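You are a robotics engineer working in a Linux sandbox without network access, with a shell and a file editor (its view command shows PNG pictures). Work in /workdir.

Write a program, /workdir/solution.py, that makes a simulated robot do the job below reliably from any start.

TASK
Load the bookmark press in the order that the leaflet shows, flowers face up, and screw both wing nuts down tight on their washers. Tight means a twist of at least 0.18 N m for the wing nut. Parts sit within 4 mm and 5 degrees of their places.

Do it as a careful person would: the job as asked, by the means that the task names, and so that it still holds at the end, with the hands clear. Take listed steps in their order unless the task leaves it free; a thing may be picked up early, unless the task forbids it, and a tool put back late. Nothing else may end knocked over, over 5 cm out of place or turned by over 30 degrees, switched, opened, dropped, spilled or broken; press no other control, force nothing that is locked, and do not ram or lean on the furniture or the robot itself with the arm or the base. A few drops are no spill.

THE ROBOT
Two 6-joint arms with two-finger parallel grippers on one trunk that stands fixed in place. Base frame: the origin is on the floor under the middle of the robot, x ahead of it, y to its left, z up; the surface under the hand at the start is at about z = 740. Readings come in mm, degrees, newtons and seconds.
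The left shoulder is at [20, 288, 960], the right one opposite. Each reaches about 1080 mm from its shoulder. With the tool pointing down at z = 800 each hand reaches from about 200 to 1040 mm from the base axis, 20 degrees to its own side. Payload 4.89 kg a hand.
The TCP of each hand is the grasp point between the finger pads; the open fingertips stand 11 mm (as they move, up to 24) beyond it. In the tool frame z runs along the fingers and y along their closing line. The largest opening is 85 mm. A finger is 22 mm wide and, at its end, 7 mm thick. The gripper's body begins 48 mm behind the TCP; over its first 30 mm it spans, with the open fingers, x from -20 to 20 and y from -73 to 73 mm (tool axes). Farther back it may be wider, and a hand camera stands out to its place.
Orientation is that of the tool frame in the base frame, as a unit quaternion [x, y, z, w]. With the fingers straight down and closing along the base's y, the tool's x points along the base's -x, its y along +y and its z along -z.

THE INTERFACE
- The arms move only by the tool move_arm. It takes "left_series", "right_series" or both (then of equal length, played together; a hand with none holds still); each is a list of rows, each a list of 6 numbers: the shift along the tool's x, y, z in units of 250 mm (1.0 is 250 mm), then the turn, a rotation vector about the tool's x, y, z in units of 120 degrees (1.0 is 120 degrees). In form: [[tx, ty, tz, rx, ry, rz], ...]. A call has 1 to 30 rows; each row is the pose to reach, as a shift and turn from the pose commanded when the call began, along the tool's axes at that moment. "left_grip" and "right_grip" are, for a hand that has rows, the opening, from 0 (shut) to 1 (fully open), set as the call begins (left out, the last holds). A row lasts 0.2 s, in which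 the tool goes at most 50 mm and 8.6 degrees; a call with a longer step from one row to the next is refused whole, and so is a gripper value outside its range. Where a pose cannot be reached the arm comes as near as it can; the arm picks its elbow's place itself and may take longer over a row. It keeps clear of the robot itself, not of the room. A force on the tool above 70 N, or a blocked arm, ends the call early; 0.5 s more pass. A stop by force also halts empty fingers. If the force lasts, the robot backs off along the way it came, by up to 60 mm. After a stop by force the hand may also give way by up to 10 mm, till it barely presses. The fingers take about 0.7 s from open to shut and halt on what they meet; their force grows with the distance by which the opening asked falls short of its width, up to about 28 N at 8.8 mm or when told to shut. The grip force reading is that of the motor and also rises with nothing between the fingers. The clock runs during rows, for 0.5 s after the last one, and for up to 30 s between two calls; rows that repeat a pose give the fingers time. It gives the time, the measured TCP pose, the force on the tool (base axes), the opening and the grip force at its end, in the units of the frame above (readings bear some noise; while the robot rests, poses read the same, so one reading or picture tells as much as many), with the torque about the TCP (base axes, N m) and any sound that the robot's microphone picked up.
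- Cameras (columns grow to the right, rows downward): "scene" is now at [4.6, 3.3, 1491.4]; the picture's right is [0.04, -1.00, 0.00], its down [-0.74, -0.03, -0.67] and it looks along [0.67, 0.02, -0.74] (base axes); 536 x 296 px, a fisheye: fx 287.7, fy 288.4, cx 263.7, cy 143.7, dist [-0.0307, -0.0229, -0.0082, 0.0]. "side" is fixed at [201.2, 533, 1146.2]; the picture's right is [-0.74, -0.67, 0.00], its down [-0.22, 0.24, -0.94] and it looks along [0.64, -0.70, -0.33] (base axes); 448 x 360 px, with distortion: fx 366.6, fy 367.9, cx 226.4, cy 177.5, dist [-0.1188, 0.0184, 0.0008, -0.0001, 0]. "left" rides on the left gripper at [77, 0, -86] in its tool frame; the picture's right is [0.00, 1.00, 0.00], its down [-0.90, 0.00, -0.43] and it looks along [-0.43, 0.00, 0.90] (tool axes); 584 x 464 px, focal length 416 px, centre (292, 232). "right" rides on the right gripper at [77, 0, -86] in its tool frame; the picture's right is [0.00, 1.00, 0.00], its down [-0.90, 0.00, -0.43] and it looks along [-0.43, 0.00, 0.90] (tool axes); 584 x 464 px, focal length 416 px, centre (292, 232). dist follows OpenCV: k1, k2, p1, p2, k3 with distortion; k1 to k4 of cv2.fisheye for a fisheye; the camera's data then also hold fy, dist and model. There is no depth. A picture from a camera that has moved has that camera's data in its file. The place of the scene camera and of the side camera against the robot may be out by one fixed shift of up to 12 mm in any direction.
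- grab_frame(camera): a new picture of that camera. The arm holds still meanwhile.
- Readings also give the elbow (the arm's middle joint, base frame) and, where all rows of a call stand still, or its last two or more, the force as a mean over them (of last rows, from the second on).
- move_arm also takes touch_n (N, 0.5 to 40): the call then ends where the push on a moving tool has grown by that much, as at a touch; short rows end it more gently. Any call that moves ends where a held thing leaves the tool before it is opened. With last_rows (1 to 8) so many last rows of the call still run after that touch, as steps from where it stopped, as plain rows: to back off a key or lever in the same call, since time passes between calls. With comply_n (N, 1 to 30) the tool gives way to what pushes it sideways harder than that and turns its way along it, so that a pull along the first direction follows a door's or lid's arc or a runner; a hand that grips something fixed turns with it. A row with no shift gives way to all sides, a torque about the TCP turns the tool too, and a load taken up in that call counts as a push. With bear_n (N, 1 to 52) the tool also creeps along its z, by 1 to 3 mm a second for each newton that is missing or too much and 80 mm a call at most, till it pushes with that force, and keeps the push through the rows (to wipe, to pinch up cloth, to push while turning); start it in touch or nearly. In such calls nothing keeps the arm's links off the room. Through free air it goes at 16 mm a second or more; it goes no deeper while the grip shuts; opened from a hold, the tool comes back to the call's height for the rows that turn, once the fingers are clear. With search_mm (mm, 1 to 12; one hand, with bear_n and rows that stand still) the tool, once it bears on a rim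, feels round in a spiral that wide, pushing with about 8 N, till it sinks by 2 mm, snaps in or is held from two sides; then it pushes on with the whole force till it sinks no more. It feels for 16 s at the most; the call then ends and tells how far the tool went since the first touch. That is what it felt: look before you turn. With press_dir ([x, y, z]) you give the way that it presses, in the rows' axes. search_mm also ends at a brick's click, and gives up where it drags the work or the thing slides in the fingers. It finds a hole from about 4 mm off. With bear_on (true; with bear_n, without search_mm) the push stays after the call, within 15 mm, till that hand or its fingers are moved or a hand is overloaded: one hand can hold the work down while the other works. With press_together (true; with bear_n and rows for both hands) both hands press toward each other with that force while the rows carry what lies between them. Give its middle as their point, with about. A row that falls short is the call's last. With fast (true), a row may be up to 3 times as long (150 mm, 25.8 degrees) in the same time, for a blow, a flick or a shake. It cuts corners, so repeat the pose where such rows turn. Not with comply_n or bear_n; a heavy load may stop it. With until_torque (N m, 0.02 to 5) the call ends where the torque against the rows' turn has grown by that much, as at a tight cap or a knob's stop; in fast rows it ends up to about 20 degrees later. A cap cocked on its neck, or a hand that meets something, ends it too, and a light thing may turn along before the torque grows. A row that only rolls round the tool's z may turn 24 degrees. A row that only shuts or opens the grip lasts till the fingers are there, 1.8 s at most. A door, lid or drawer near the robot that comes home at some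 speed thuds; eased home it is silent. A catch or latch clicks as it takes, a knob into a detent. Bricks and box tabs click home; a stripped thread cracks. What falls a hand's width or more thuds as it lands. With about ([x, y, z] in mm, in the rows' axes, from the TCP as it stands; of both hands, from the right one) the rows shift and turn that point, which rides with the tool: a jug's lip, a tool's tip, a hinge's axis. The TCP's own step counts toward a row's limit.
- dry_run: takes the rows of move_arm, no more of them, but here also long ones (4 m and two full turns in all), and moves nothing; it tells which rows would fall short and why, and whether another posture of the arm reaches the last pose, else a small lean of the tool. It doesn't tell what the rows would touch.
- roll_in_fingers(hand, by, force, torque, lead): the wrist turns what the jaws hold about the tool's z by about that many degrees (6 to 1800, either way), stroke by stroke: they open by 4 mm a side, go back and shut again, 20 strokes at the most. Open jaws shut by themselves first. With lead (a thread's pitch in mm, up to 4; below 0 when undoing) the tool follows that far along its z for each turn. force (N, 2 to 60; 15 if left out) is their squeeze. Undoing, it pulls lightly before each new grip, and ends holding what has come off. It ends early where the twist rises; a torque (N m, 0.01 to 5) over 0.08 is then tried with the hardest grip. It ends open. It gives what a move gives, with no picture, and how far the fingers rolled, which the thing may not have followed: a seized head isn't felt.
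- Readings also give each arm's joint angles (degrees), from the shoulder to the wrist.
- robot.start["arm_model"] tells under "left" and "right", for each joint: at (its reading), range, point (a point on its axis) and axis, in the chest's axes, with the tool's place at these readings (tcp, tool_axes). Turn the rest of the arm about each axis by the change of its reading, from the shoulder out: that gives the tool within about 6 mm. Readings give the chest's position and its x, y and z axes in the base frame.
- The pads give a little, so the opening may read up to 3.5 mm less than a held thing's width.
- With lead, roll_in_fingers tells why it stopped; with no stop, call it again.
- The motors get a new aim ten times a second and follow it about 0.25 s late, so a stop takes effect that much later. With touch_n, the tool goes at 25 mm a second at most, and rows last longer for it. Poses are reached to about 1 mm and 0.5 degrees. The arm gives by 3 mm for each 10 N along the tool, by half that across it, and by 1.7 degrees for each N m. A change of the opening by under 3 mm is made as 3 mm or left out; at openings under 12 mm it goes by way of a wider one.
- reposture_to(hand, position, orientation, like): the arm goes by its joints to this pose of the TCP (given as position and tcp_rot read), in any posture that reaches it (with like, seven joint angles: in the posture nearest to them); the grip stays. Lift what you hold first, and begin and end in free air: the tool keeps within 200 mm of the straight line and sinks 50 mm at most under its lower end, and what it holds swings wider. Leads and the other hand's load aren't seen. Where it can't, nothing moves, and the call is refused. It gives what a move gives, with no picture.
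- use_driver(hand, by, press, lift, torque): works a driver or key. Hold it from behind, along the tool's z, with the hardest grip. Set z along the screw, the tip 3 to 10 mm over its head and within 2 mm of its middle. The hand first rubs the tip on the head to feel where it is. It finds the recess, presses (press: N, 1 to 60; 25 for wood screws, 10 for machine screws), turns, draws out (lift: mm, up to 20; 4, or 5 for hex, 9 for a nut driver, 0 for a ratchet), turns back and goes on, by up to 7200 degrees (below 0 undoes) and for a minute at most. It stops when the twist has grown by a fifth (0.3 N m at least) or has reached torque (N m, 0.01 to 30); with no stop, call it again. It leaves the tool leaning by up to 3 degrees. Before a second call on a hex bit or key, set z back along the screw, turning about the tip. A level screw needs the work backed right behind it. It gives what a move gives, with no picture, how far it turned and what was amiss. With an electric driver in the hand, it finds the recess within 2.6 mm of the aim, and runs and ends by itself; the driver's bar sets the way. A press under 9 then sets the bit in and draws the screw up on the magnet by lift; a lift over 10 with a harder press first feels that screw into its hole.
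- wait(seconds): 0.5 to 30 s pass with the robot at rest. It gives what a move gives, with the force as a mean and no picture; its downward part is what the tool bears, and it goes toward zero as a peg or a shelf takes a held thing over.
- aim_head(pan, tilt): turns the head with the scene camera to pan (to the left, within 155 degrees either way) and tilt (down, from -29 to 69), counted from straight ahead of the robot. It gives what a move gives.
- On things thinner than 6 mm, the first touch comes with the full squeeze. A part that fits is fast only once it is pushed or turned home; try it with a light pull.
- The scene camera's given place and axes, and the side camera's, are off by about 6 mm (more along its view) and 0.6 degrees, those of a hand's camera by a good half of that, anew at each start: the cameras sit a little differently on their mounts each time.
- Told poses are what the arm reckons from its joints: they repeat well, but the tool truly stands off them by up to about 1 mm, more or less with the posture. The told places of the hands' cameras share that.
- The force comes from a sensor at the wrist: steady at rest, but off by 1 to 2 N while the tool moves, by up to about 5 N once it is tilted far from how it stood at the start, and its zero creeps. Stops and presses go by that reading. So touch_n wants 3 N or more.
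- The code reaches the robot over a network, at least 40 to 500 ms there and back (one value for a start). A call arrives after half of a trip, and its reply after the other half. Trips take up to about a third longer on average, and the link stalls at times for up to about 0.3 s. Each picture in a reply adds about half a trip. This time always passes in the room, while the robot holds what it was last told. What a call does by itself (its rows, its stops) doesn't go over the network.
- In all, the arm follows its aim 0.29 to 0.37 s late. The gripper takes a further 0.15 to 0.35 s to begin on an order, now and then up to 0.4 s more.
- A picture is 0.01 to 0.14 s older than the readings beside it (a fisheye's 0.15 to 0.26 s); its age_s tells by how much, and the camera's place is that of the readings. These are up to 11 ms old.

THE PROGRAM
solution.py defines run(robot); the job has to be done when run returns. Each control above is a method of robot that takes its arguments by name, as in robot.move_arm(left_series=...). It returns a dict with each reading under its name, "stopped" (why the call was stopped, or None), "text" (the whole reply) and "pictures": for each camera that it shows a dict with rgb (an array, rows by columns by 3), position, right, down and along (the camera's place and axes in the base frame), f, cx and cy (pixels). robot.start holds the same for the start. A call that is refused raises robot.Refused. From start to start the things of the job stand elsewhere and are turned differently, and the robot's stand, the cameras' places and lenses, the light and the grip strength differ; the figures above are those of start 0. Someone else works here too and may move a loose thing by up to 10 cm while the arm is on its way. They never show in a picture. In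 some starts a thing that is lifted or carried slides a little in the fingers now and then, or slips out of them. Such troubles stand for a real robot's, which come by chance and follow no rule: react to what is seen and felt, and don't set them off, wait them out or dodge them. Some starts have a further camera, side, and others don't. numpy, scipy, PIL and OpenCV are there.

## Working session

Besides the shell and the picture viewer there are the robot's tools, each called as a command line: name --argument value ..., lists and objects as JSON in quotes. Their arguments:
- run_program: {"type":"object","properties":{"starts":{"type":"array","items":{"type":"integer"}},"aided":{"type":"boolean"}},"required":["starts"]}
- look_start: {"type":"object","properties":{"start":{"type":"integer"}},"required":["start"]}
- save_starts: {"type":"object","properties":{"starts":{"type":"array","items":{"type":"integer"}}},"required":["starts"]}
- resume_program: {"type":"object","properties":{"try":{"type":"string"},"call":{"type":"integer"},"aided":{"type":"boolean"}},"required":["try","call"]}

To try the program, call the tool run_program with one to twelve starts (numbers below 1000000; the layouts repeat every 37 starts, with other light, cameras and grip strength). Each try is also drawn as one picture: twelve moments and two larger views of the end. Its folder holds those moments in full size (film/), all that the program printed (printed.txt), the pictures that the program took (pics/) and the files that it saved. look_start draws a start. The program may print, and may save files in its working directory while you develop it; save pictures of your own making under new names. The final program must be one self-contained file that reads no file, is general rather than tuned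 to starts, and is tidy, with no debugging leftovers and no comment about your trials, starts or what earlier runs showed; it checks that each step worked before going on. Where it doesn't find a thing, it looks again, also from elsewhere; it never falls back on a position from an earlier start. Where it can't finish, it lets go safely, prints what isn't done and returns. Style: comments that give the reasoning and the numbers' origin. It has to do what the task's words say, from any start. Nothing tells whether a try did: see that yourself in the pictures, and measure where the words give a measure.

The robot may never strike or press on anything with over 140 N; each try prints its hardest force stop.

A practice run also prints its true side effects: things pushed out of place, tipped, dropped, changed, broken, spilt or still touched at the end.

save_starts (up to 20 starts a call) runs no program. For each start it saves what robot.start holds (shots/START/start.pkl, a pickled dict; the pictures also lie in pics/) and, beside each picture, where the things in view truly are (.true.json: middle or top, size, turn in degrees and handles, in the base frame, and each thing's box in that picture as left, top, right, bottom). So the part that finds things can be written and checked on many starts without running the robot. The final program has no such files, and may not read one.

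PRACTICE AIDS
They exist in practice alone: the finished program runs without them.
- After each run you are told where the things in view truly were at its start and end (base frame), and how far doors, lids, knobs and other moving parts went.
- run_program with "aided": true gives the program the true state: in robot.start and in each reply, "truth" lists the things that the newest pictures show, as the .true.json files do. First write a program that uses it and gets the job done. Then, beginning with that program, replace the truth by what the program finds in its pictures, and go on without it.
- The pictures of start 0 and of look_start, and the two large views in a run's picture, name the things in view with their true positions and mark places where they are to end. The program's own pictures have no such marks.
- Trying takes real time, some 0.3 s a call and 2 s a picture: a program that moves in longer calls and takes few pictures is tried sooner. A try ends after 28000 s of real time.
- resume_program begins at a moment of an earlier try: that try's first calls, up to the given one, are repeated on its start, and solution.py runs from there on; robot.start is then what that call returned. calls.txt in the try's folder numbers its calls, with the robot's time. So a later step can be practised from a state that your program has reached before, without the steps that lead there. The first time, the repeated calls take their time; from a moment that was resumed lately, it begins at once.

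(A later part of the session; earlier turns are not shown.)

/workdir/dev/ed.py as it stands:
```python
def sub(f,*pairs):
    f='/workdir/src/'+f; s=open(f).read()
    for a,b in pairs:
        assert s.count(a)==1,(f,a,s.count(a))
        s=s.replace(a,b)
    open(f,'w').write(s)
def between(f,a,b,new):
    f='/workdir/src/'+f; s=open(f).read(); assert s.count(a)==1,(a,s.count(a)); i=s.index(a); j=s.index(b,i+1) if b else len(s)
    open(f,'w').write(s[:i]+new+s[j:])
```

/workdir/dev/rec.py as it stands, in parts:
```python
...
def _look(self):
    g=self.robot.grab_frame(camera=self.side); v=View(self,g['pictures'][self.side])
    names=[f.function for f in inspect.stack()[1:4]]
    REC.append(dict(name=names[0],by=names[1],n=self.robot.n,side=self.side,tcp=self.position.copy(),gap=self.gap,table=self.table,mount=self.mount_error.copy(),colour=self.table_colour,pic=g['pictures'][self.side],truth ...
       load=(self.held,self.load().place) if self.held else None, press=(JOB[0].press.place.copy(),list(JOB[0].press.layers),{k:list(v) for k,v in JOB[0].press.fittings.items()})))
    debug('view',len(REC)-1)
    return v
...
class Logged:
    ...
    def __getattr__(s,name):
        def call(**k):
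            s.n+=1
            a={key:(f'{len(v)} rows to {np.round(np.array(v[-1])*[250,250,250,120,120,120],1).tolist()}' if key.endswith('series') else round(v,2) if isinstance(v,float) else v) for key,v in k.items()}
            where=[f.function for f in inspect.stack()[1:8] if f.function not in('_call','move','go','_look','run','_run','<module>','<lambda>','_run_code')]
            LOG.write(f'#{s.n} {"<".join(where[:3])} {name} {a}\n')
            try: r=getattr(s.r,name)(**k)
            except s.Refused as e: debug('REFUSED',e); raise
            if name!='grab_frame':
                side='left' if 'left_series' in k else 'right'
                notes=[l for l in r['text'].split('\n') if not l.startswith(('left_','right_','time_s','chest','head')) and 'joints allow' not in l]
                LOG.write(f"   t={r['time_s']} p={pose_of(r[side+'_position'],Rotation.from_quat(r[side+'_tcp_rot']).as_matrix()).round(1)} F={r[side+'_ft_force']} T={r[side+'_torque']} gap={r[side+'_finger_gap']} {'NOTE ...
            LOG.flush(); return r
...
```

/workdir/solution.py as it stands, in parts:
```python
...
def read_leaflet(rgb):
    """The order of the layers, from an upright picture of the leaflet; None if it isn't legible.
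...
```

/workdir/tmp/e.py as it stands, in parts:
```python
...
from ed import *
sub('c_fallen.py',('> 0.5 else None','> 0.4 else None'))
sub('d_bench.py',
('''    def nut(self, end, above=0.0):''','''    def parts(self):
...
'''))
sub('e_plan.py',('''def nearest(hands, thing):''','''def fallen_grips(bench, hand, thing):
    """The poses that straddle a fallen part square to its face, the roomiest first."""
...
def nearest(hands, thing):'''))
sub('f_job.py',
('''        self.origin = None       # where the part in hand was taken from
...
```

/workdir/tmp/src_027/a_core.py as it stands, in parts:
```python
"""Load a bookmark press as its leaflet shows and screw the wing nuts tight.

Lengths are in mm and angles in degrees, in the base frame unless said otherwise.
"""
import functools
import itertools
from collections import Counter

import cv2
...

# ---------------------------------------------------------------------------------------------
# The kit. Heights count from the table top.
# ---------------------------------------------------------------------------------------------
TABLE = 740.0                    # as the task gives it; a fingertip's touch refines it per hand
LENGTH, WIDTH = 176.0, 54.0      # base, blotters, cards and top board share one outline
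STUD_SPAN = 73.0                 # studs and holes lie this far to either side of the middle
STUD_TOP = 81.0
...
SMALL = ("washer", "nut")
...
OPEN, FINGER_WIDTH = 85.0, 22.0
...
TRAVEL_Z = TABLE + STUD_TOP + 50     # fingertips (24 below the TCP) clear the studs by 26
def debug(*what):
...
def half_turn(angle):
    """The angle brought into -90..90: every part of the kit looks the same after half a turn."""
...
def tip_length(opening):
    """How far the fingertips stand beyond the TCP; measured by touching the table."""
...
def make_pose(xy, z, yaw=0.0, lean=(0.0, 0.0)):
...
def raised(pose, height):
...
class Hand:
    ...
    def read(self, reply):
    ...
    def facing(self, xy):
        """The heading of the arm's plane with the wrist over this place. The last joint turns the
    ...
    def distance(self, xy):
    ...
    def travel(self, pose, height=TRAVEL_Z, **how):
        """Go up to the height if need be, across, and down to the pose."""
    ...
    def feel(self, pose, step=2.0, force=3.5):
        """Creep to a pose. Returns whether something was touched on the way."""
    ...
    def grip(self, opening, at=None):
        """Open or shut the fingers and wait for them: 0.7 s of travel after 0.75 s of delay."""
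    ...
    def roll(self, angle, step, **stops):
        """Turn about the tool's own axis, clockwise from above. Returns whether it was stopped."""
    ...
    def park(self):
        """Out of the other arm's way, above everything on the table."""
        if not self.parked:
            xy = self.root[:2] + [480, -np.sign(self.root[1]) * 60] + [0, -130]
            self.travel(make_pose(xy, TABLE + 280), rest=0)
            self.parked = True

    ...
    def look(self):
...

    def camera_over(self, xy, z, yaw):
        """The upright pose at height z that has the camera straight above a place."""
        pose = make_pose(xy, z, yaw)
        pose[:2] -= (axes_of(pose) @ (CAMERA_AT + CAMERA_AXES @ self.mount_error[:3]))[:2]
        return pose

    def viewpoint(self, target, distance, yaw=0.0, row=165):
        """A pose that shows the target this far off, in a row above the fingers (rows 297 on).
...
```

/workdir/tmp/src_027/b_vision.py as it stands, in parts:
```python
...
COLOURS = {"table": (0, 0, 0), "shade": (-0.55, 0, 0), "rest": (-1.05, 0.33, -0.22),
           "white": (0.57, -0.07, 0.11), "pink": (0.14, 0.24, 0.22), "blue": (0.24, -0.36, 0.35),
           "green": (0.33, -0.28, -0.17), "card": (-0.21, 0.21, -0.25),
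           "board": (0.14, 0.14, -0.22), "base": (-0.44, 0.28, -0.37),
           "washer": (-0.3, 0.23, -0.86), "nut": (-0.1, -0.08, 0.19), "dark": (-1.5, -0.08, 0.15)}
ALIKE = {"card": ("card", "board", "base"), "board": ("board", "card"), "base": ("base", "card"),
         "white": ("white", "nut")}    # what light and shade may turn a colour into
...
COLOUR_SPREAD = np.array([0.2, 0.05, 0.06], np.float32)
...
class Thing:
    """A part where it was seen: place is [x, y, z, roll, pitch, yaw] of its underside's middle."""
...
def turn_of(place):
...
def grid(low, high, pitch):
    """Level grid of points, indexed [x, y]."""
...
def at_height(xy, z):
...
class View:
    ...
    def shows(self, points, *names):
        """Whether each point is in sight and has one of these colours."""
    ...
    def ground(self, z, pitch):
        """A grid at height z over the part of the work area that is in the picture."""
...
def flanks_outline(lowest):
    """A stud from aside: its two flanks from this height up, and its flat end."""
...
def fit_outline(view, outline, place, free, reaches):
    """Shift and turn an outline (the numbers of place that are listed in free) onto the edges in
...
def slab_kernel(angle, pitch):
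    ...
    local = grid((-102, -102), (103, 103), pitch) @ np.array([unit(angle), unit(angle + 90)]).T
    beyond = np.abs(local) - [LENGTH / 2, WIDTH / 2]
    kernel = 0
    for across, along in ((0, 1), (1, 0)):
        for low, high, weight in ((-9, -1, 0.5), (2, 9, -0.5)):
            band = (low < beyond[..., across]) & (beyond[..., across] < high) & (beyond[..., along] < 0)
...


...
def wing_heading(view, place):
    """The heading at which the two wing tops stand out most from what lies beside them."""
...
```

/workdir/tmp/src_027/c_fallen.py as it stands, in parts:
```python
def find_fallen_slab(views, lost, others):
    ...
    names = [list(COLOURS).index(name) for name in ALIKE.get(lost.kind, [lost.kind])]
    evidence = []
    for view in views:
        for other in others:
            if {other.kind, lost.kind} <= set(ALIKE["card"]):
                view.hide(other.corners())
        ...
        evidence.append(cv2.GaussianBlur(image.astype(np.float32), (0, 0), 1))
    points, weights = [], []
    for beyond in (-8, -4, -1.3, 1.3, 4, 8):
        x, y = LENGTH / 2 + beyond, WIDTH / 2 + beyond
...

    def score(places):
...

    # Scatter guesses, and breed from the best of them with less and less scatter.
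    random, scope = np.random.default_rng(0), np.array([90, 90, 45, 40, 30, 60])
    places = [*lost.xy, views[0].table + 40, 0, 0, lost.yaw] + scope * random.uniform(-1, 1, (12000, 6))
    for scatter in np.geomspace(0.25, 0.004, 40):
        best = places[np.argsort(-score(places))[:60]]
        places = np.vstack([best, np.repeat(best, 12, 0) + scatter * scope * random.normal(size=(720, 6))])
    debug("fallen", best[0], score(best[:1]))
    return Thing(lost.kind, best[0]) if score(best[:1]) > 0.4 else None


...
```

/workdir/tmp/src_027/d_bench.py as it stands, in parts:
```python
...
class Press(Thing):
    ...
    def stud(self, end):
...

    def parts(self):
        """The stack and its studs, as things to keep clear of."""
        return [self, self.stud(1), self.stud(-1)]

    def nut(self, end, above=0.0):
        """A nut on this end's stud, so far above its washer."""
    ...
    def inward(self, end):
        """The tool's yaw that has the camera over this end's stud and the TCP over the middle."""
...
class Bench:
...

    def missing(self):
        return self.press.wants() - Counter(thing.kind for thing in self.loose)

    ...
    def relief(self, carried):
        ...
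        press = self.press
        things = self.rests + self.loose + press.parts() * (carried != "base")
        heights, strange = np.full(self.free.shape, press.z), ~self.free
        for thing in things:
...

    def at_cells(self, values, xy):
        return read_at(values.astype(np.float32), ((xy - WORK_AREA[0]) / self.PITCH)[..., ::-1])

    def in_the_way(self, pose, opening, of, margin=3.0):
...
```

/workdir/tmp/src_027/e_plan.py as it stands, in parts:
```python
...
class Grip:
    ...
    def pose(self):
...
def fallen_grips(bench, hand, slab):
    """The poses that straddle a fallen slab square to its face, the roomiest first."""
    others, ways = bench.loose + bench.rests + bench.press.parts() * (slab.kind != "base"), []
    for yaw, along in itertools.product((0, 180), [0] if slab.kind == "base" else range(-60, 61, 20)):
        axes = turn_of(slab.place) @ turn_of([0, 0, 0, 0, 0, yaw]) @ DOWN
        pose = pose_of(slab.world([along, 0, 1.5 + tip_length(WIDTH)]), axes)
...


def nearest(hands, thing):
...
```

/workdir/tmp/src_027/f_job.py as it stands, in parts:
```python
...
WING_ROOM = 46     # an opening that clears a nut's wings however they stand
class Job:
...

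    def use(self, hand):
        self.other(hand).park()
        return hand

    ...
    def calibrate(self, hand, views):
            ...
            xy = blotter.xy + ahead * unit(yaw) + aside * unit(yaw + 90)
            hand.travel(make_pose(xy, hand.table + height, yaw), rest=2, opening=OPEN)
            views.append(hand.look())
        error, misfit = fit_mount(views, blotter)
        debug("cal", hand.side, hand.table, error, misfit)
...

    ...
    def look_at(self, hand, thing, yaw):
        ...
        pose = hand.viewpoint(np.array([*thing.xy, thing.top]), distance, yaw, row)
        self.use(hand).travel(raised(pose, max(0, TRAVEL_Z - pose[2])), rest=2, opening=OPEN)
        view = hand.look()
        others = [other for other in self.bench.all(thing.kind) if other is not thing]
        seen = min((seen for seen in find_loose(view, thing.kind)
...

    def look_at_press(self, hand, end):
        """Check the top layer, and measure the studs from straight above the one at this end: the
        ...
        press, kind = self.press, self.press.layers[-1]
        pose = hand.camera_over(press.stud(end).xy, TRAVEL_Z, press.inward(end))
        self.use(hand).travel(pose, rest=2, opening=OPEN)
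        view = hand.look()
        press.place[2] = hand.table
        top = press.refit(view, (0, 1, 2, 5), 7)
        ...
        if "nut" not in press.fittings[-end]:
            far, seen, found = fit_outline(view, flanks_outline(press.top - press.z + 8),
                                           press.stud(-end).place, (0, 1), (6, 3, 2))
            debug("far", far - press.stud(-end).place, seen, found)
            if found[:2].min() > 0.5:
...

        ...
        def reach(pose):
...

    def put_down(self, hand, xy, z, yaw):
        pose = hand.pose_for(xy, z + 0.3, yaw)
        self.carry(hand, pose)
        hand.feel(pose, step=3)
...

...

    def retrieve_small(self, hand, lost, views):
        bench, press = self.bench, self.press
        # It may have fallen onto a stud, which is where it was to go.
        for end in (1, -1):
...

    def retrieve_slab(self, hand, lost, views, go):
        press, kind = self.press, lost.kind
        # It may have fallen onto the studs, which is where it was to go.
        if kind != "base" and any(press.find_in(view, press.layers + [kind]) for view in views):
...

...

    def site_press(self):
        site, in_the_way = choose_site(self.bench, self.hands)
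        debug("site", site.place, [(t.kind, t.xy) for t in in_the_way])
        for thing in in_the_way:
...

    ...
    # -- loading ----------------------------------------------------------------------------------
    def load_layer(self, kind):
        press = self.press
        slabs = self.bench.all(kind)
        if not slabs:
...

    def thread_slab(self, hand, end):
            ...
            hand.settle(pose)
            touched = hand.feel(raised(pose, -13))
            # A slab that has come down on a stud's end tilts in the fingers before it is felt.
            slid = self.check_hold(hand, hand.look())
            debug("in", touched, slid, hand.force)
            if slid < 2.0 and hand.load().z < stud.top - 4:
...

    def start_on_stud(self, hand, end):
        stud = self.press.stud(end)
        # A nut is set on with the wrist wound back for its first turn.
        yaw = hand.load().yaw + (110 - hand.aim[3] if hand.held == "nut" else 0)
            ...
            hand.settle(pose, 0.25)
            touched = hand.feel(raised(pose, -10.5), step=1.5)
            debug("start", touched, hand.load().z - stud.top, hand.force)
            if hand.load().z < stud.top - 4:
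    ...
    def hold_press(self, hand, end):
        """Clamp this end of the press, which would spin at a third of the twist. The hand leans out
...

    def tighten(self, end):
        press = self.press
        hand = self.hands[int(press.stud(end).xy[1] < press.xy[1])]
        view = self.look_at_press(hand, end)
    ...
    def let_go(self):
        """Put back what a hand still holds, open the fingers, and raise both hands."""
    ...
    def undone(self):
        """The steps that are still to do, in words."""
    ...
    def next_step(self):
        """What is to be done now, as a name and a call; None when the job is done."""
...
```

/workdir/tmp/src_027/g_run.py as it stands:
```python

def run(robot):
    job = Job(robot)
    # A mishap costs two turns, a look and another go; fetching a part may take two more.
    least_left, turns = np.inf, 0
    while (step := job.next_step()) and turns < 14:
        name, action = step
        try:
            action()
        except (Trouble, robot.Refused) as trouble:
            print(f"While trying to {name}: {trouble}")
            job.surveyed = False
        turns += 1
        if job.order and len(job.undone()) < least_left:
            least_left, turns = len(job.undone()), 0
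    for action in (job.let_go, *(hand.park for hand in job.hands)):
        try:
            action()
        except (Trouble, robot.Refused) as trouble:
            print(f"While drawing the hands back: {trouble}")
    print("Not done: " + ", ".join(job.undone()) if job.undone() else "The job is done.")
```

View /workdir/runs/027_start146/film.png

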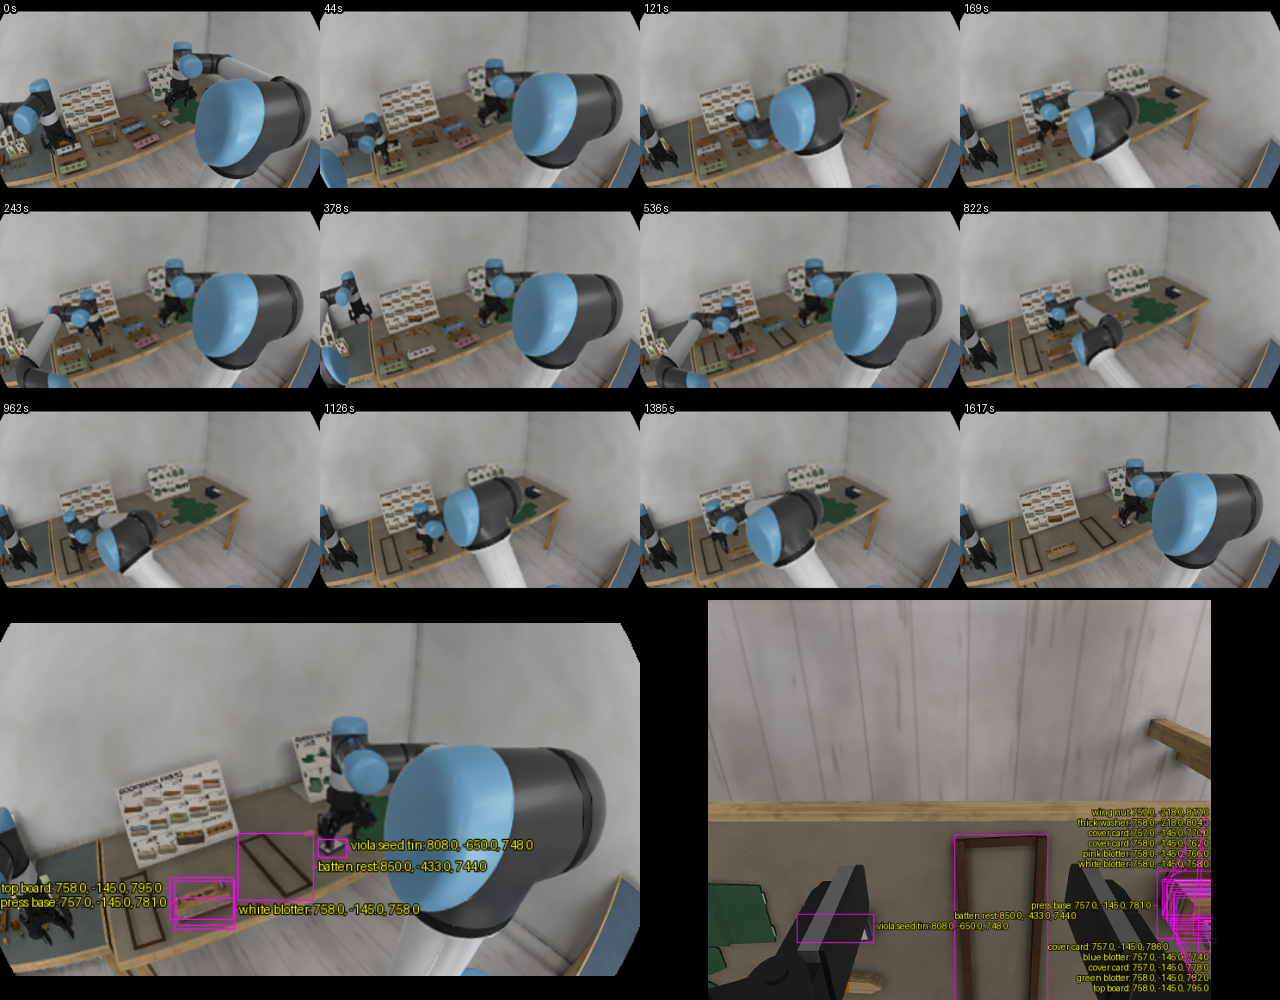

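```bash
cd /workdir && cat src/c_calibrate.py src/c_leaflet.py; cat src/*.py | awk 'length>100 && !/debug\(/ {print FILENAME": "NR": "length": "$0}'
```

```text
def match_patch(template, view, middle, reach, pitch):
    """The pixel at which a view shows the middle of this top view of a patch, or None."""
    half = (len(template) - 1) / 2 * pitch + reach
    area = at_height(middle[:2] + grid((-half, -half), (half + 0.01, half + 0.01), pitch), middle[2])
    match = cv2.matchTemplate(read_at(view.rgb, view.project(area), cv2.INTER_CUBIC), template,
                              cv2.TM_CCOEFF_NORMED)
    i, j = np.unravel_index(match.argmax(), match.shape)
    if match[i, j] < 0.9 or min(i, j) == 0 or max(i, j) == len(match) - 1:
        return None
    between = [0.5 * (a - c) / (a - 2 * b + c) for a, b, c in (match[i - 1:i + 2, j],
                                                                 match[i, j - 1:j + 2])]
    return view.project(middle + [*((np.array([i, j]) + between) * pitch - reach), 0])


def fit_mount(views, blotter):
    """The camera's mounting error that makes all views agree on where the blotter's three flowers
    are, and what misfit is left, in pixels. The first view is the pattern for the others."""
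    pitch, error = 0.4, views[0].hand.mount_error
    flowers = at_height([blotter.xy + along * unit(blotter.yaw) for along in (-36, 0, 36)],
                        blotter.z + SIZE[blotter.kind][2])
    patch = at_height(grid((-16, -16), (16.01, 16.01), pitch), 0)
    for reach in (14, 4):
        sightings = []
        for number, flower in enumerate(flowers):
            template = read_at(views[0].rgb, views[0].project(flower + patch), cv2.INTER_CUBIC)
            pixels = [(view, match_patch(template, view, flower, reach, pitch)) for view in views]
            sightings += [(view, number, pixel) for view, pixel in pixels if pixel is not None]

        def misses(values):
            for view in views:
                view.mount(values[:6])
            flowers[:, :2] = values[6:].reshape(-1, 2)
            return np.concatenate([view.project(flowers[number]) - pixel
                                   for view, number, pixel in sightings])

        if any(sum(seen is view for seen, _, _ in sightings) < 2 for view in views):
            return error, np.inf
        values = least_squares(misses, np.append(error, flowers[:, :2])).x
        error, misfit = values[:6], misses(values).std()
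    return error, misfit


# The leaflet's inks, taken like COLOURS but against its paper. Each step's drawing shows the new
# part in full colour above the earlier ones, which are faded.
INKS = {"card": (-0.75, 0.33, -0.52), "pink": (-0.5, 0.33, 0.05), "blue": (-0.45, -0.24, 0.15),
        "green": (-0.35, -0.15, -0.38), "faded wood": (-0.35, 0.14, -0.22), "paper": (0, 0, 0),
        "line": (-0.8, 0, 0)}


def drawing_rows(tones):
    """The rows of five evenly spaced drawings, from the top down, as pixels (row, column)."""
    ink = cv2.morphologyEx(tones[..., 0], cv2.MORPH_BLACKHAT, np.ones((61, 61))) > 0.2
    # Drop lines and lettering, and fill in the pale layers. A drawing is some 60 x 30 pixels.
    ink = cv2.morphologyEx(ink.astype(np.float32), cv2.MORPH_OPEN, np.ones((5, 9)))
    ink = cv2.morphologyEx(ink, cv2.MORPH_CLOSE, np.ones((13, 1)))
    spots = np.reshape(peaks(cv2.GaussianBlur(ink, (0, 0), 17, sigmaY=10), 0.35, (41, 61)), (-1, 2))
    rows = []
    for first in sorted(spots, key=lambda spot: spot[0]):
        row = [first]
        while len(beside := spots[(np.abs(spots - row[-1] - [0, 70]) < [18, 24]).all(1)]):
            row.append(beside[0])
        if len(row) == 5:
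            rows.append(row)
    return rows


def read_leaflet(rgb):
    """The order of the layers, from an upright picture of the leaflet; None if it isn't legible.
    The first two rows show the base, the eight sheets and the top board."""
    tones = tones_of(rgb)
    rows = drawing_rows(tones)
    if len(rows) != 2:
        return None
    shares = []
    for row, column in (rows[0] + rows[1])[1:9]:
        cell = tones[max(row - 26, 0):row + 10, max(column - 28, 0):column + 28].reshape(-1, 1, 3)
        cell = cell - np.median(cell[cell[..., 0] >= np.percentile(cell[..., 0], 85)], 0)
        nearest = np.linalg.norm((cell - list(INKS.values())) * [0.5, 1, 1], axis=-1).argmin(1)
        shares.append(np.bincount(nearest, minlength=len(INKS)) / len(nearest))
    order = ["white"] * len(shares)    # the one sheet that is drawn without ink
    for kind in ["card"] * 4 + ["pink", "blue", "green"]:
        left = np.array(shares)[:, list(INKS).index(kind)] * np.equal(order, "white")
        if left.max() < 0.05:
            return None
        order[left.argmax()] = kind
    return ["base", *order, "board"]
-: 270: 103:         self.hold = self.axes.T @ (thing.place[:3] - self.position), self.axes.T @ turn_of(thing.place)
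-: 641: 101:     return min(names, key=lambda name: np.linalg.norm(tone - COLOURS[name] / COLOUR_SPREAD)), adorned
-: 652: 112:             verdicts.append(darker > 0.4 and view.shows(outer, *ALIKE.get(slab.kind, [slab.kind])).mean() > 0.8)
-: 677: 104:             band = (low < beyond[..., across]) & (beyond[..., across] < high) & (beyond[..., along] < 0)
-: 693: 102:     return [[*ground[spot][:2], underside, 0, 0, angles[np.argmax([score[spot] for score in scores])]]
-: 729: 103:         place, seen, found = fit_outline(view, washer_outline, [*ground[spot][:2], underside, 0, 0, 0],
-: 787: 101:     # The hole far below looks just as wide as the stud's end, but it is black and the chamfer isn't.
-: 847: 101:     area = at_height(middle[:2] + grid((-half, -half), (half + 0.01, half + 0.01), pitch), middle[2])
-: 913: 104:     places = [*lost.xy, views[0].table + 40, 0, 0, lost.yaw] + scope * random.uniform(-1, 1, (12000, 6))
-: 916: 107:         places = np.vstack([best, np.repeat(best, 12, 0) + scatter * scope * random.normal(size=(720, 6))])
-: 1131: 102:         strange = ndimage.binary_dilation(ndimage.binary_opening(strange, iterations=2), iterations=3)
-: 1139: 104:         things = self.loose + self.rests * (of.kind in SMALL) + self.press.parts() * (of.kind != "base")
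-: 1207: 104:     ways = sorted(itertools.product(grips, (10, 2)), key=lambda way: (way[0].off, way[0].lean, -way[1]))
-: 1215: 102:     for yaw, along in itertools.product((0, 180), [0] if slab.kind == "base" else range(-60, 61, 20)):
-: 1315: 101:         self.origin = None       # where the part in hand was taken from, and at what yaw of the tool
-: 1332: 101:             hand.travel(hand.viewpoint(np.array([x, y, hand.table]), 380, yaw), rest=2, opening=OPEN)
-: 1401: 102:             hand.travel(make_pose((x, middle + aside), TABLE + 260, 0, (54, 0)), rest=2, opening=OPEN)
-: 1504: 103:             count = max(np.linalg.norm(goal[:2] - last[:2]) / 8, np.abs(goal[3:] - last[3:]).max() / 4)
-: 1507: 104:                 least = (self.bench.at_cells(relief, pose[:2] + points[:, :2]) - points[:, 2]).max() + 6
-: 1546: 101:         """Put the load down where it was taken from, with the fingers standing as they did there."""
-: 1627: 102:         self.look_at_press(hand, min((1, -1), key=lambda end: abs(self.press.inward(end) - grip.yaw)))
-: 1641: 102:         yaw, opening = half_turn(slab.yaw + 90), 40    # so open, the fingers pass between the battens
-: 1670: 109:         hand, slab = min(itertools.product(self.hands, slabs), key=lambda pair: pair[0].distance(pair[1].xy))
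```

```bash
cd /workdir && python - <<'P'
import sys; sys.path.insert(0,'dev')
from ed import *
sub('a_core.py',
('''"""Load a bookmark press as its leaflet shows and screw the wing nuts tight.

''','''"""Load a bookmark press as its leaflet shows and screw the wing nuts tight.

The hand cameras find the parts and read the leaflet. The press is set where both hands reach it,
and parts that lie too far off are first brought nearer. Each layer is threaded on the studs with a
stud in sight through its hole. For the nuts one hand holds the press while the other turns.
Whenever a step doesn't check out, the table is looked over anew and the job goes on from there.

'''),
('# The kit. Heights count from the table top.\n','# The kit, as measured on its parts. Heights count from the table top.\n'),
('''        self.hold = self.axes.T @ (thing.place[:3] - self.position), self.axes.T @ turn_of(thing.place)
''','''        self.hold = (self.axes.T @ (thing.place[:3] - self.position),
                     self.axes.T @ turn_of(thing.place))
'''),
('''            xy = self.root[:2] + [480, -np.sign(self.root[1]) * 60] + [0, -130]
''','''            # The kit lies some 130 mm to the right of the robot's middle.
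            xy = self.root[:2] + [480, -130 - np.sign(self.root[1]) * 60]
'''))
sub('b_vision.py',
('''    return min(names, key=lambda name: np.linalg.norm(tone - COLOURS[name] / COLOUR_SPREAD)), adorned
''','''    kind = min(names, key=lambda name: np.linalg.norm(tone - COLOURS[name] / COLOUR_SPREAD))
    return kind, adorned
'''),
('''            verdicts.append(darker > 0.4 and view.shows(outer, *ALIKE.get(slab.kind, [slab.kind])).mean() > 0.8)
''','''            coloured = view.shows(outer, *ALIKE.get(slab.kind, [slab.kind])).mean()
            verdicts.append(darker > 0.4 and coloured > 0.8)
'''),
('''    beyond = np.abs(local) - [LENGTH / 2, WIDTH / 2]
    kernel = 0
    for across, along in ((0, 1), (1, 0)):
''','''    beyond = np.moveaxis(np.abs(local) - [LENGTH / 2, WIDTH / 2], -1, 0)
    kernel = 0
    for across, along in (beyond, beyond[::-1]):
'''),
('''            band = (low < beyond[..., across]) & (beyond[..., across] < high) & (beyond[..., along] < 0)
''','''            band = (low < across) & (across < high) & (along < 0)
'''),
('''    return [[*ground[spot][:2], underside, 0, 0, angles[np.argmax([score[spot] for score in scores])]]
''','''    best = np.argmax(scores, 0)
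    return [[*ground[spot][:2], underside, 0, 0, angles[best[spot]]]
'''),
('''        place, seen, found = fit_outline(view, washer_outline, [*ground[spot][:2], underside, 0, 0, 0],
                                         (0, 1), (3 * per_mm, 3, 2))
''','''        guess = [*ground[spot][:2], underside, 0, 0, 0]
        place, seen, found = fit_outline(view, washer_outline, guess, (0, 1), (3 * per_mm, 3, 2))
'''),
("    # The hole far below looks just as wide as the stud's end, but it is black and the chamfer isn't.\n",
 "    # The hole far below looks as wide as the stud's end, but it is black and the chamfer isn't.\n"))
sub('c_calibrate.py',
('''

def match_patch(''','''

# ---------------------------------------------------------------------------------------------
# Calibrating a hand's camera, finding what has fallen, reading the leaflet
# ---------------------------------------------------------------------------------------------
def match_patch('''),
('''    area = at_height(middle[:2] + grid((-half, -half), (half + 0.01, half + 0.01), pitch), middle[2])
''','''    area = middle + at_height(grid((-half, -half), (half + 0.01, half + 0.01), pitch), 0)
'''))
sub('c_fallen.py',
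('''    random, scope = np.random.default_rng(0), np.array([90, 90, 45, 40, 30, 60])
    places = [*lost.xy, views[0].table + 40, 0, 0, lost.yaw] + scope * random.uniform(-1, 1, (12000, 6))
''','''    random, scope = np.random.default_rng(0), np.array([90, 90, 45, 40, 30, 60])
    middle = [*lost.xy, views[0].table + 40, 0, 0, lost.yaw]
    places = middle + scope * random.uniform(-1, 1, (12000, 6))
'''),
('''        places = np.vstack([best, np.repeat(best, 12, 0) + scatter * scope * random.normal(size=(720, 6))])
''','''        brood = np.repeat(best, 12, 0) + scatter * scope * random.normal(size=(720, 6))
        places = np.vstack([best, brood])
'''),
('''    evidence = []
    for view in views:
        for other in others:
''','''    evidence = []
    for view in views:
        for other in others:    # card, board and base would be taken for one another
'''),
('''    points, weights = [], []
''','''    points, weights = [], []    # rings inside and outside the outline, of 22 points each
'''),
('''    return Thing(lost.kind, best[0]) if''','''    # A slab in full view scores nearly 1, one that leans on the press about 0.55.
    return Thing(lost.kind, best[0]) if'''))
sub('d_bench.py',
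('''        strange = ndimage.binary_dilation(ndimage.binary_opening(strange, iterations=2), iterations=3)
        return np.where(strange, press.z + STUD_TOP, heights)
''','''        strange = ndimage.binary_opening(strange, iterations=2)    # specks don't count
        return np.where(ndimage.binary_dilation(strange, iterations=3), press.z + STUD_TOP, heights)
'''),
('''    def at_cells(self, values, xy):
''','''    def at_cells(self, values, xy):
        """What a map of the cells holds at these places."""
'''),
('''        things = self.loose + self.rests * (of.kind in SMALL) + self.press.parts() * (of.kind != "base")
''','''        things = self.loose + self.rests * (of.kind in SMALL) + self.press_but(of.kind)
'''),
('''        things = self.rests + self.loose + press.parts() * (carried != "base")
''','''        things = self.rests + self.loose + self.press_but(carried)
'''),
('''    def parts(self):
        """The stack and its studs, as things to keep clear of."""
        return [self, self.stud(1), self.stud(-1)]

''',''),
('''    def missing(self):
''','''    def press_but(self, handled):
        """The stack and its studs as things to keep clear of, unless the base is being handled."""
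        return [] if handled == "base" else [self.press, self.press.stud(1), self.press.stud(-1)]

    def missing(self):
'''))
sub('e_plan.py',
('''    ways = sorted(itertools.product(grips, (10, 2)), key=lambda way: (way[0].off, way[0].lean, -way[1]))
''','''    ways = sorted(itertools.product(grips, (10, 2)),
                  key=lambda way: (way[0].off, way[0].lean, -way[1]))
'''),
('''    others, ways = bench.loose + bench.rests + bench.press.parts() * (slab.kind != "base"), []
    for yaw, along in itertools.product((0, 180), [0] if slab.kind == "base" else range(-60, 61, 20)):
''','''    others, ways = bench.loose + bench.rests + bench.press_but(slab.kind), []
    stations = [0] if slab.kind == "base" else range(-60, 61, 20)    # the base is heavy
    for yaw, along in itertools.product((0, 180), stations):
'''))
sub('f_job.py',
("        self.origin = None       # where the part in hand was taken from, and at what yaw of the tool\n",
 "        self.origin = None       # where the part in hand was taken from, and the tool's yaw there\n"),
('''            hand.travel(hand.viewpoint(np.array([x, y, hand.table]), 380, yaw), rest=2, opening=OPEN)
            views.append(hand.look())
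''','''            views.append(hand.look_from(hand.viewpoint(np.array([x, y, hand.table]), 380, yaw)))
'''),
('''            hand.travel(make_pose(xy, hand.table + height, yaw), rest=2, opening=OPEN)
            views.append(hand.look())
''','''            views.append(hand.look_from(make_pose(xy, hand.table + height, yaw)))
'''),
('''            hand.travel(make_pose((x, middle + aside), TABLE + 260, 0, (54, 0)), rest=2, opening=OPEN)
            self.order = read_leaflet(hand.look().rgb[::-1, ::-1])
''','''            view = hand.look_from(make_pose((x, middle + aside), TABLE + 260, 0, (54, 0)))
            self.order = read_leaflet(view.rgb[::-1, ::-1])
'''),
('''        self.use(hand).travel(raised(pose, max(0, TRAVEL_Z - pose[2])), rest=2, opening=OPEN)
        view = hand.look()
''','''        view = self.use(hand).look_from(raised(pose, max(0, TRAVEL_Z - pose[2])))
'''),
('''        pose = hand.camera_over(press.stud(end).xy, TRAVEL_Z, press.inward(end))
        self.use(hand).travel(pose, rest=2, opening=OPEN)
        view = hand.look()
''','''        pose = hand.camera_over(press.stud(end).xy, TRAVEL_Z, press.inward(end))
        view = self.use(hand).look_from(pose)
'''),
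('''            self.use(hand).travel(pose, rest=2, opening=OPEN)
            views.append(hand.look())
''','''            views.append(self.use(hand).look_from(pose))
'''),
('''            count = max(np.linalg.norm(goal[:2] - last[:2]) / 8, np.abs(goal[3:] - last[3:]).max() / 4)
''','''            way = goal - last
            count = max(np.linalg.norm(way[:2]) / 8, np.abs(way[3:]).max() / 4)
'''),
('''                least = (self.bench.at_cells(relief, pose[:2] + points[:, :2]) - points[:, 2]).max() + 6
''','''                below = self.bench.at_cells(relief, pose[:2] + points[:, :2])
                least = (below - points[:, 2]).max() + 6
'''),
('"""Put the load down where it was taken from, with the fingers standing as they did there."""','"""Put the load down where it was taken from, the fingers standing as they did there."""'),
('''        self.look_at_press(hand, min((1, -1), key=lambda end: abs(self.press.inward(end) - grip.yaw)))
''','''        end = min((1, -1), key=lambda end: abs(self.press.inward(end) - grip.yaw))
        self.look_at_press(hand, end)
'''),
('''        yaw, opening = half_turn(slab.yaw + 90), 40    # so open, the fingers pass between the battens
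''','''        yaw = half_turn(slab.yaw + 90)
        opening = 40    # so open, the fingers pass between a rest's battens
'''),
('''        hand, slab = min(itertools.product(self.hands, slabs), key=lambda pair: pair[0].distance(pair[1].xy))
''','''        slab = min(slabs, key=lambda slab: nearest(self.hands, slab).distance(slab.xy))
        hand = nearest(self.hands, slab)
'''),
('''    def use(self, hand):
''','''    def use(self, hand):
        """This hand, with the other one out of its way."""
'''),
('''    def site_press(self):
''','''    def site_press(self):
        """Set the bare base where both hands can work on it."""
'''),
('''    def load_layer(self, kind):
''','''    def load_layer(self, kind):
        """Put a sheet or the top board on the press, or do what has to come before that."""
'''),
('''    def start_on_stud(self, hand, end):
''','''    def start_on_stud(self, hand, end):
        """Bring the held washer or nut over the stud's end, and 7 mm down on it."""
'''),
('''    def tighten(self, end):
''','''    def tighten(self, end):
        """Screw the nut at this end down in half turns, with the hand of its side."""
'''),
('''    def put_down(self, hand, xy, z, yaw):
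''','''    def put_down(self, hand, xy, z, yaw):
        """Lay the load down level, its underside's middle at this place."""
'''),
('''    def retrieve_small(self, hand, lost, views):
''','''    def retrieve_small(self, hand, lost, views):
        """Take a fallen washer or nut to a free spot."""
'''),
('''    def retrieve_slab(self, hand, lost, views, go):
''','''    def retrieve_slab(self, hand, lost, views, go):
        """Put a fallen slab back where it was taken from. Each go tries the next best grip."""
'''))
sub('a_core.py',('''    def camera_over(self''','''    def look_from(self, pose):
        """Go to a pose with the fingers wide open, come to rest there, and look."""
        self.travel(pose, rest=2, opening=OPEN)
        return self.look()

    def camera_over(self'''))
open('src/g_run.py','w').write('''

def run(robot):
    job = Job(robot)

    def attempt(name, action):
        try:
            action()
        # A ValueError is that of a fit or a choice that had nothing to work on.
        except (Trouble, robot.Refused, ValueError) as trouble:
            print(f"While trying to {name}: {trouble}")
            job.surveyed = False

    # A mishap costs two turns, a look and another go, and so may bringing a part within reach.
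    # Fourteen turns without headway mean that more of them won't help.
    least_left, turns = np.inf, 0
    while (step := job.next_step()) and turns < 14:
        attempt(*step)
        turns += 1
        if job.order and len(job.undone()) < least_left:
            least_left, turns = len(job.undone()), 0
    attempt("let go", job.let_go)
    for hand in job.hands:
        attempt(f"draw the {hand.side} hand back", hand.park)
    print("Not done: " + ", ".join(job.undone()) if job.undone() else "The job is done.")
''')
P
sed -i "s/names=\[f.function for f in inspect.stack()\[1:4\]\]/names=[f.function for f in inspect.stack()[1:5] if f.function!='look_from']/; s/not in('_call','move'/not in('attempt','look_from','_call','move'/" dev/rec.py
cat > dev/final.py <<'P'
# final.py -> the clean solution.py: the sources without the debug helper and its calls
import ast,glob
src=''.join(open(f).read() for f in sorted(glob.glob('/workdir/src/*.py'))); lines=src.split('\n'); drop=set()
for n in ast.walk(ast.parse(src)):
    if isinstance(n,ast.Expr) and isinstance(n.value,ast.Call) and getattr(n.value.func,'id','')=='debug': drop|=set(range(n.lineno-1,n.end_lineno))
    if isinstance(n,ast.FunctionDef) and n.name=='debug': drop|=set(range(n.lineno-1,n.end_lineno+2))
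out='\n'.join(l for i,l in enumerate(lines) if i not in drop)
assert 'debug' not in out; tree=ast.parse(out)
open('/workdir/solution.py','w').write(out)
print(len(out.split('\n')),'lines; long:',[i+1 for i,l in enumerate(out.split('\n')) if len(l)>100])
# names that are assigned or defined and never used
import re,collections
words=collections.Counter(re.findall(r'[A-Za-z_]\w*',out))
print('used once:',[n.name for n in ast.walk(tree) if isinstance(n,(ast.FunctionDef,ast.ClassDef)) and words[n.name]<2],[t.id for n in tree.body if isinstance(n,ast.Assign) for t in ast.walk(n) if isinstance(t,ast.Name) and words[t.id]<2])
for f in ast.walk(tree):
    if isinstance(f,ast.FunctionDef):
        st={n.id for n in ast.walk(f) if isinstance(n,ast.Name) and isinstance(n.ctx,ast.Store)}|{a.arg for a in f.args.args}; ld={n.id for n in ast.walk(f) if isinstance(n,ast.Name) and isinstance(n.ctx,ast.Load)}
        if un:=[x for x in st-ld if x[0]!='_']: print('unused in',f.name,un)
import builtins
defined={n.id for n in ast.walk(tree) if isinstance(n,ast.Name) and isinstance(n.ctx,ast.Store)}|{n.name for n in ast.walk(tree) if isinstance(n,(ast.FunctionDef,ast.ClassDef,ast.ExceptHandler))}|{a.arg for a in ast.walk(tree) if isinstance(a,ast.arg)}|{(a.asname or a.name) for a in ast.walk(tree) if isinstance(a,ast.alias)}|set(dir(builtins))
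print('undefined:',{n.id for n in ast.walk(tree) if isinstance(n,ast.Name)}-defined)
P
python dev/final.py; grep -n "parts()" src/*.py; cd dev; python reg.py look 021_start1 021_start7; python reg.py stock 021_start7; python t5.py | head -3
```

```text
1911 lines; long: []
used once: ['run'] []
unused in touch_table ['self']
unused in calibrate ['self']
unused in look_at_press ['seen']
unused in check_hold ['self']
unused in release ['self']
unused in thread_slab ['touched']
unused in lower ['self']
unused in start_on_stud ['touched']
unused in turn_nut ['self']
undefined: set()
021_start1 15 mean [-0.23  0.35  0.15] max [0.62 0.93 0.8 ]
021_start7 21 mean [-0.76  0.13  0.17] max [1.32 0.8  1.29]
021_start7 0 True base press err 0.7 missing {} worst (np.float64(1.3), 'board')
021_start7 26 True base press err 0.5 missing {} worst (np.float64(2.0), 'washer')
021_start7 47 True white press err 0.9 missing {} worst (np.float64(1.7), 'washer')
021_start7 55 True white press err 1.0 missing {} worst (np.float64(1.4), 'green')
021_start7 112 True board press err 1.7 missing {} worst (np.float64(0.7), 'nut')
021_start7 120 True board press err 1.3 missing {} worst (np.float64(0.8), 'nut')
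nut -35.5 -30 0 ('left', 1, True, 8, 8) [ 696. -134.]
nut 35.5 20 0 ('right', -1, True, -8, 8) [696. -86.]
nut -40 -33 6 ('right', 7, True, 8, 8) [ 696. -137.]
```

```bash
cd /workdir && python - <<'P'
import sys; sys.path.insert(0,'dev')
from ed import *
sub('f_job.py',('far, seen, found = fit_outline(view, flanks_outline(press.top - press.z + 8),\n                                           press','far, _, found = fit_outline(view, flanks_outline(press.top - press.z + 8),\n                                        press'),
('.place, seen, found)','.place, found)'),
('            touched = hand.feel(raised(pose, -13))\n','            hand.feel(raised(pose, -13))\n'),('debug("in", touched,','debug("in", hand.pose[2] - pose[2],'),
('            touched = hand.feel(raised(pose, -10.5), step=1.5)\n','            hand.feel(raised(pose, -10.5), step=1.5)\n'),('debug("start", touched,','debug("start", "-",'))
P
cat > dev/x4.py <<'P'
_whole=_run
def _run(robot):
    _whole(robot); job=JOB[0]; press=job.press
    for end in (1,-1):
        hand=job.hands[int(press.stud(end).xy[1]<press.xy[1])]
        view=job.look_at_press(hand,end); nut=press.nut(end); middle=hand.facing(nut.xy)
        wings=wing_heading(view,press.nut(end,4).place)[0]
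        pose=make_pose(nut.xy,nut.z+2.5+tip_length(15.5),middle+half_turn(wings-middle))
        hand.travel(raised(pose,45),opening=WING_ROOM); job.hold_press(job.other(hand),-end); hand.feel(pose,step=4)
        zero=hand.torque[2]; hand.grip(0,pose); out=[]
        for k in range(26):
            hand.roll(-2,3); out.append(round(float(hand.torque[2]-zero),2))
        print('undo',end,out)
        hand.grip(WING_ROOM); job.let_go()
P
python dev/final.py; dev/mk.sh dev/x4.py
```

```text
1911 lines; long: []
used once: ['run'] []
unused in touch_table ['self']
unused in calibrate ['self']
unused in check_hold ['self']
unused in release ['self']
unused in lower ['self']
unused in turn_nut ['self']
undefined: set()
```

run_program --starts '[114]' --aided true

```text
start 114: the program ran to its end; ended at 1580 s after 697 calls; force stops 0; side effects: none; picture: runs/028_start114/film.png
truly, at the start (base frame, mm): press base middle [850.0, -207.0, 781.0], turned -95.0 degrees; white blotter middle [870.0, 73.0, 751.0], turned -90.0 degrees; cover card middle [955.0, 73.0, 751.0], turned -92.0 degrees; pink blotter middle [702.0, -436.0, 751.0], turned -87.0 degrees; cover card middle [786.0, -430.0, 751.0], turned -85.0 degrees; blue blotter middle [871.0, -425.0, 751.0], turned -85.0 degrees; cover card middle [956.0, -420.0, 751.0], turned -87.0 degrees; green blotter middle [700.0, 75.0, 751.0], turned -92.0 degrees; cover card middle [785.0, 74.0, 751.0], turned -90.0 degrees; top board middle [941.0, -184.0, 747.0], turned -84.0 degrees; thick washer middle [781.0, -286.0, 743.0], turned -177.0 degrees; thick washer middle [788.0, -179.0, 743.0], turned 91.0 degrees; wing nut middle [722.0, -149.0, 749.0], turned 118.0 degrees; wing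 nut middle [995.0, -64.0, 749.0], turned 0.0 degrees; batten rest middle [834.0, -427.0, 744.0], turned -86.0 degrees; viola seed tin middle [758.0, -650.0, 748.0], turned -82.0 degrees
truly, at the end (base frame, mm): press base middle [734.0, -169.0, 781.0], turned -90.0 degrees; white blotter middle [734.0, -170.0, 758.0], turned -91.0 degrees; cover card middle [734.0, -169.0, 786.0], turned -90.0 degrees; pink blotter middle [735.0, -169.0, 766.0], turned -90.0 degrees; cover card middle [735.0, -170.0, 762.0], turned -91.0 degrees; blue blotter middle [734.0, -168.0, 774.0], turned -90.0 degrees; cover card middle [734.0, -169.0, 778.0], turned -90.0 degrees; green blotter middle [734.0, -170.0, 782.0], turned -90.0 degrees; cover card middle [734.0, -169.0, 770.0], turned -90.0 degrees; top board middle [734.0, -169.0, 795.0], turned -90.0 degrees; thick washer middle [734.0, -242.0, 805.0], turned 170.0 degrees; thick washer middle [735.0, -97.0, 804.0], turned 81.0 degrees; wing nut middle [734.0, -242.0, 817.0], turned 45.0 degrees; wing nut middle [735.0, -96.0, 817.0], turned -171.0 degrees; batten rest middle [832.0, 74.0, 744.0], turned -91.0 degrees; batten rest middle [834.0, -427.0, 744.0], turned -86.0 degrees
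The leaflet's order: base, white, card, pink, card, blue, card, green, card, board
The job is done.
undo 1 [-0.06, -0.05, -0.05, -0.03, -0.05, -0.04, -0.06, -0.04, -0.03, 0.03, 0.03, 0.04, 0.05, -0.05, -0.04, -0.03, -0.06, -0.07, -0.05, -0.06, -0.06, -0.04, -0.06, -0.07, -0.07, -0.06]
undo -1 [-0.08, -0.07, -0.03, -0.08, -0.02, -0.04, -0.07, -0.07, -0.07, -0.05, -0.04, -0.04, -0.03, -0.05, -0.05, -0.05, -0.09, -0.08, -0.05, 0.0, 0.0, -0.08, -0.02, 0.01, -0.01, -0.07]
end board {1: ['washer', 'nut', 'tight'], -1: ['washer', 'nut', 'tight']}
```

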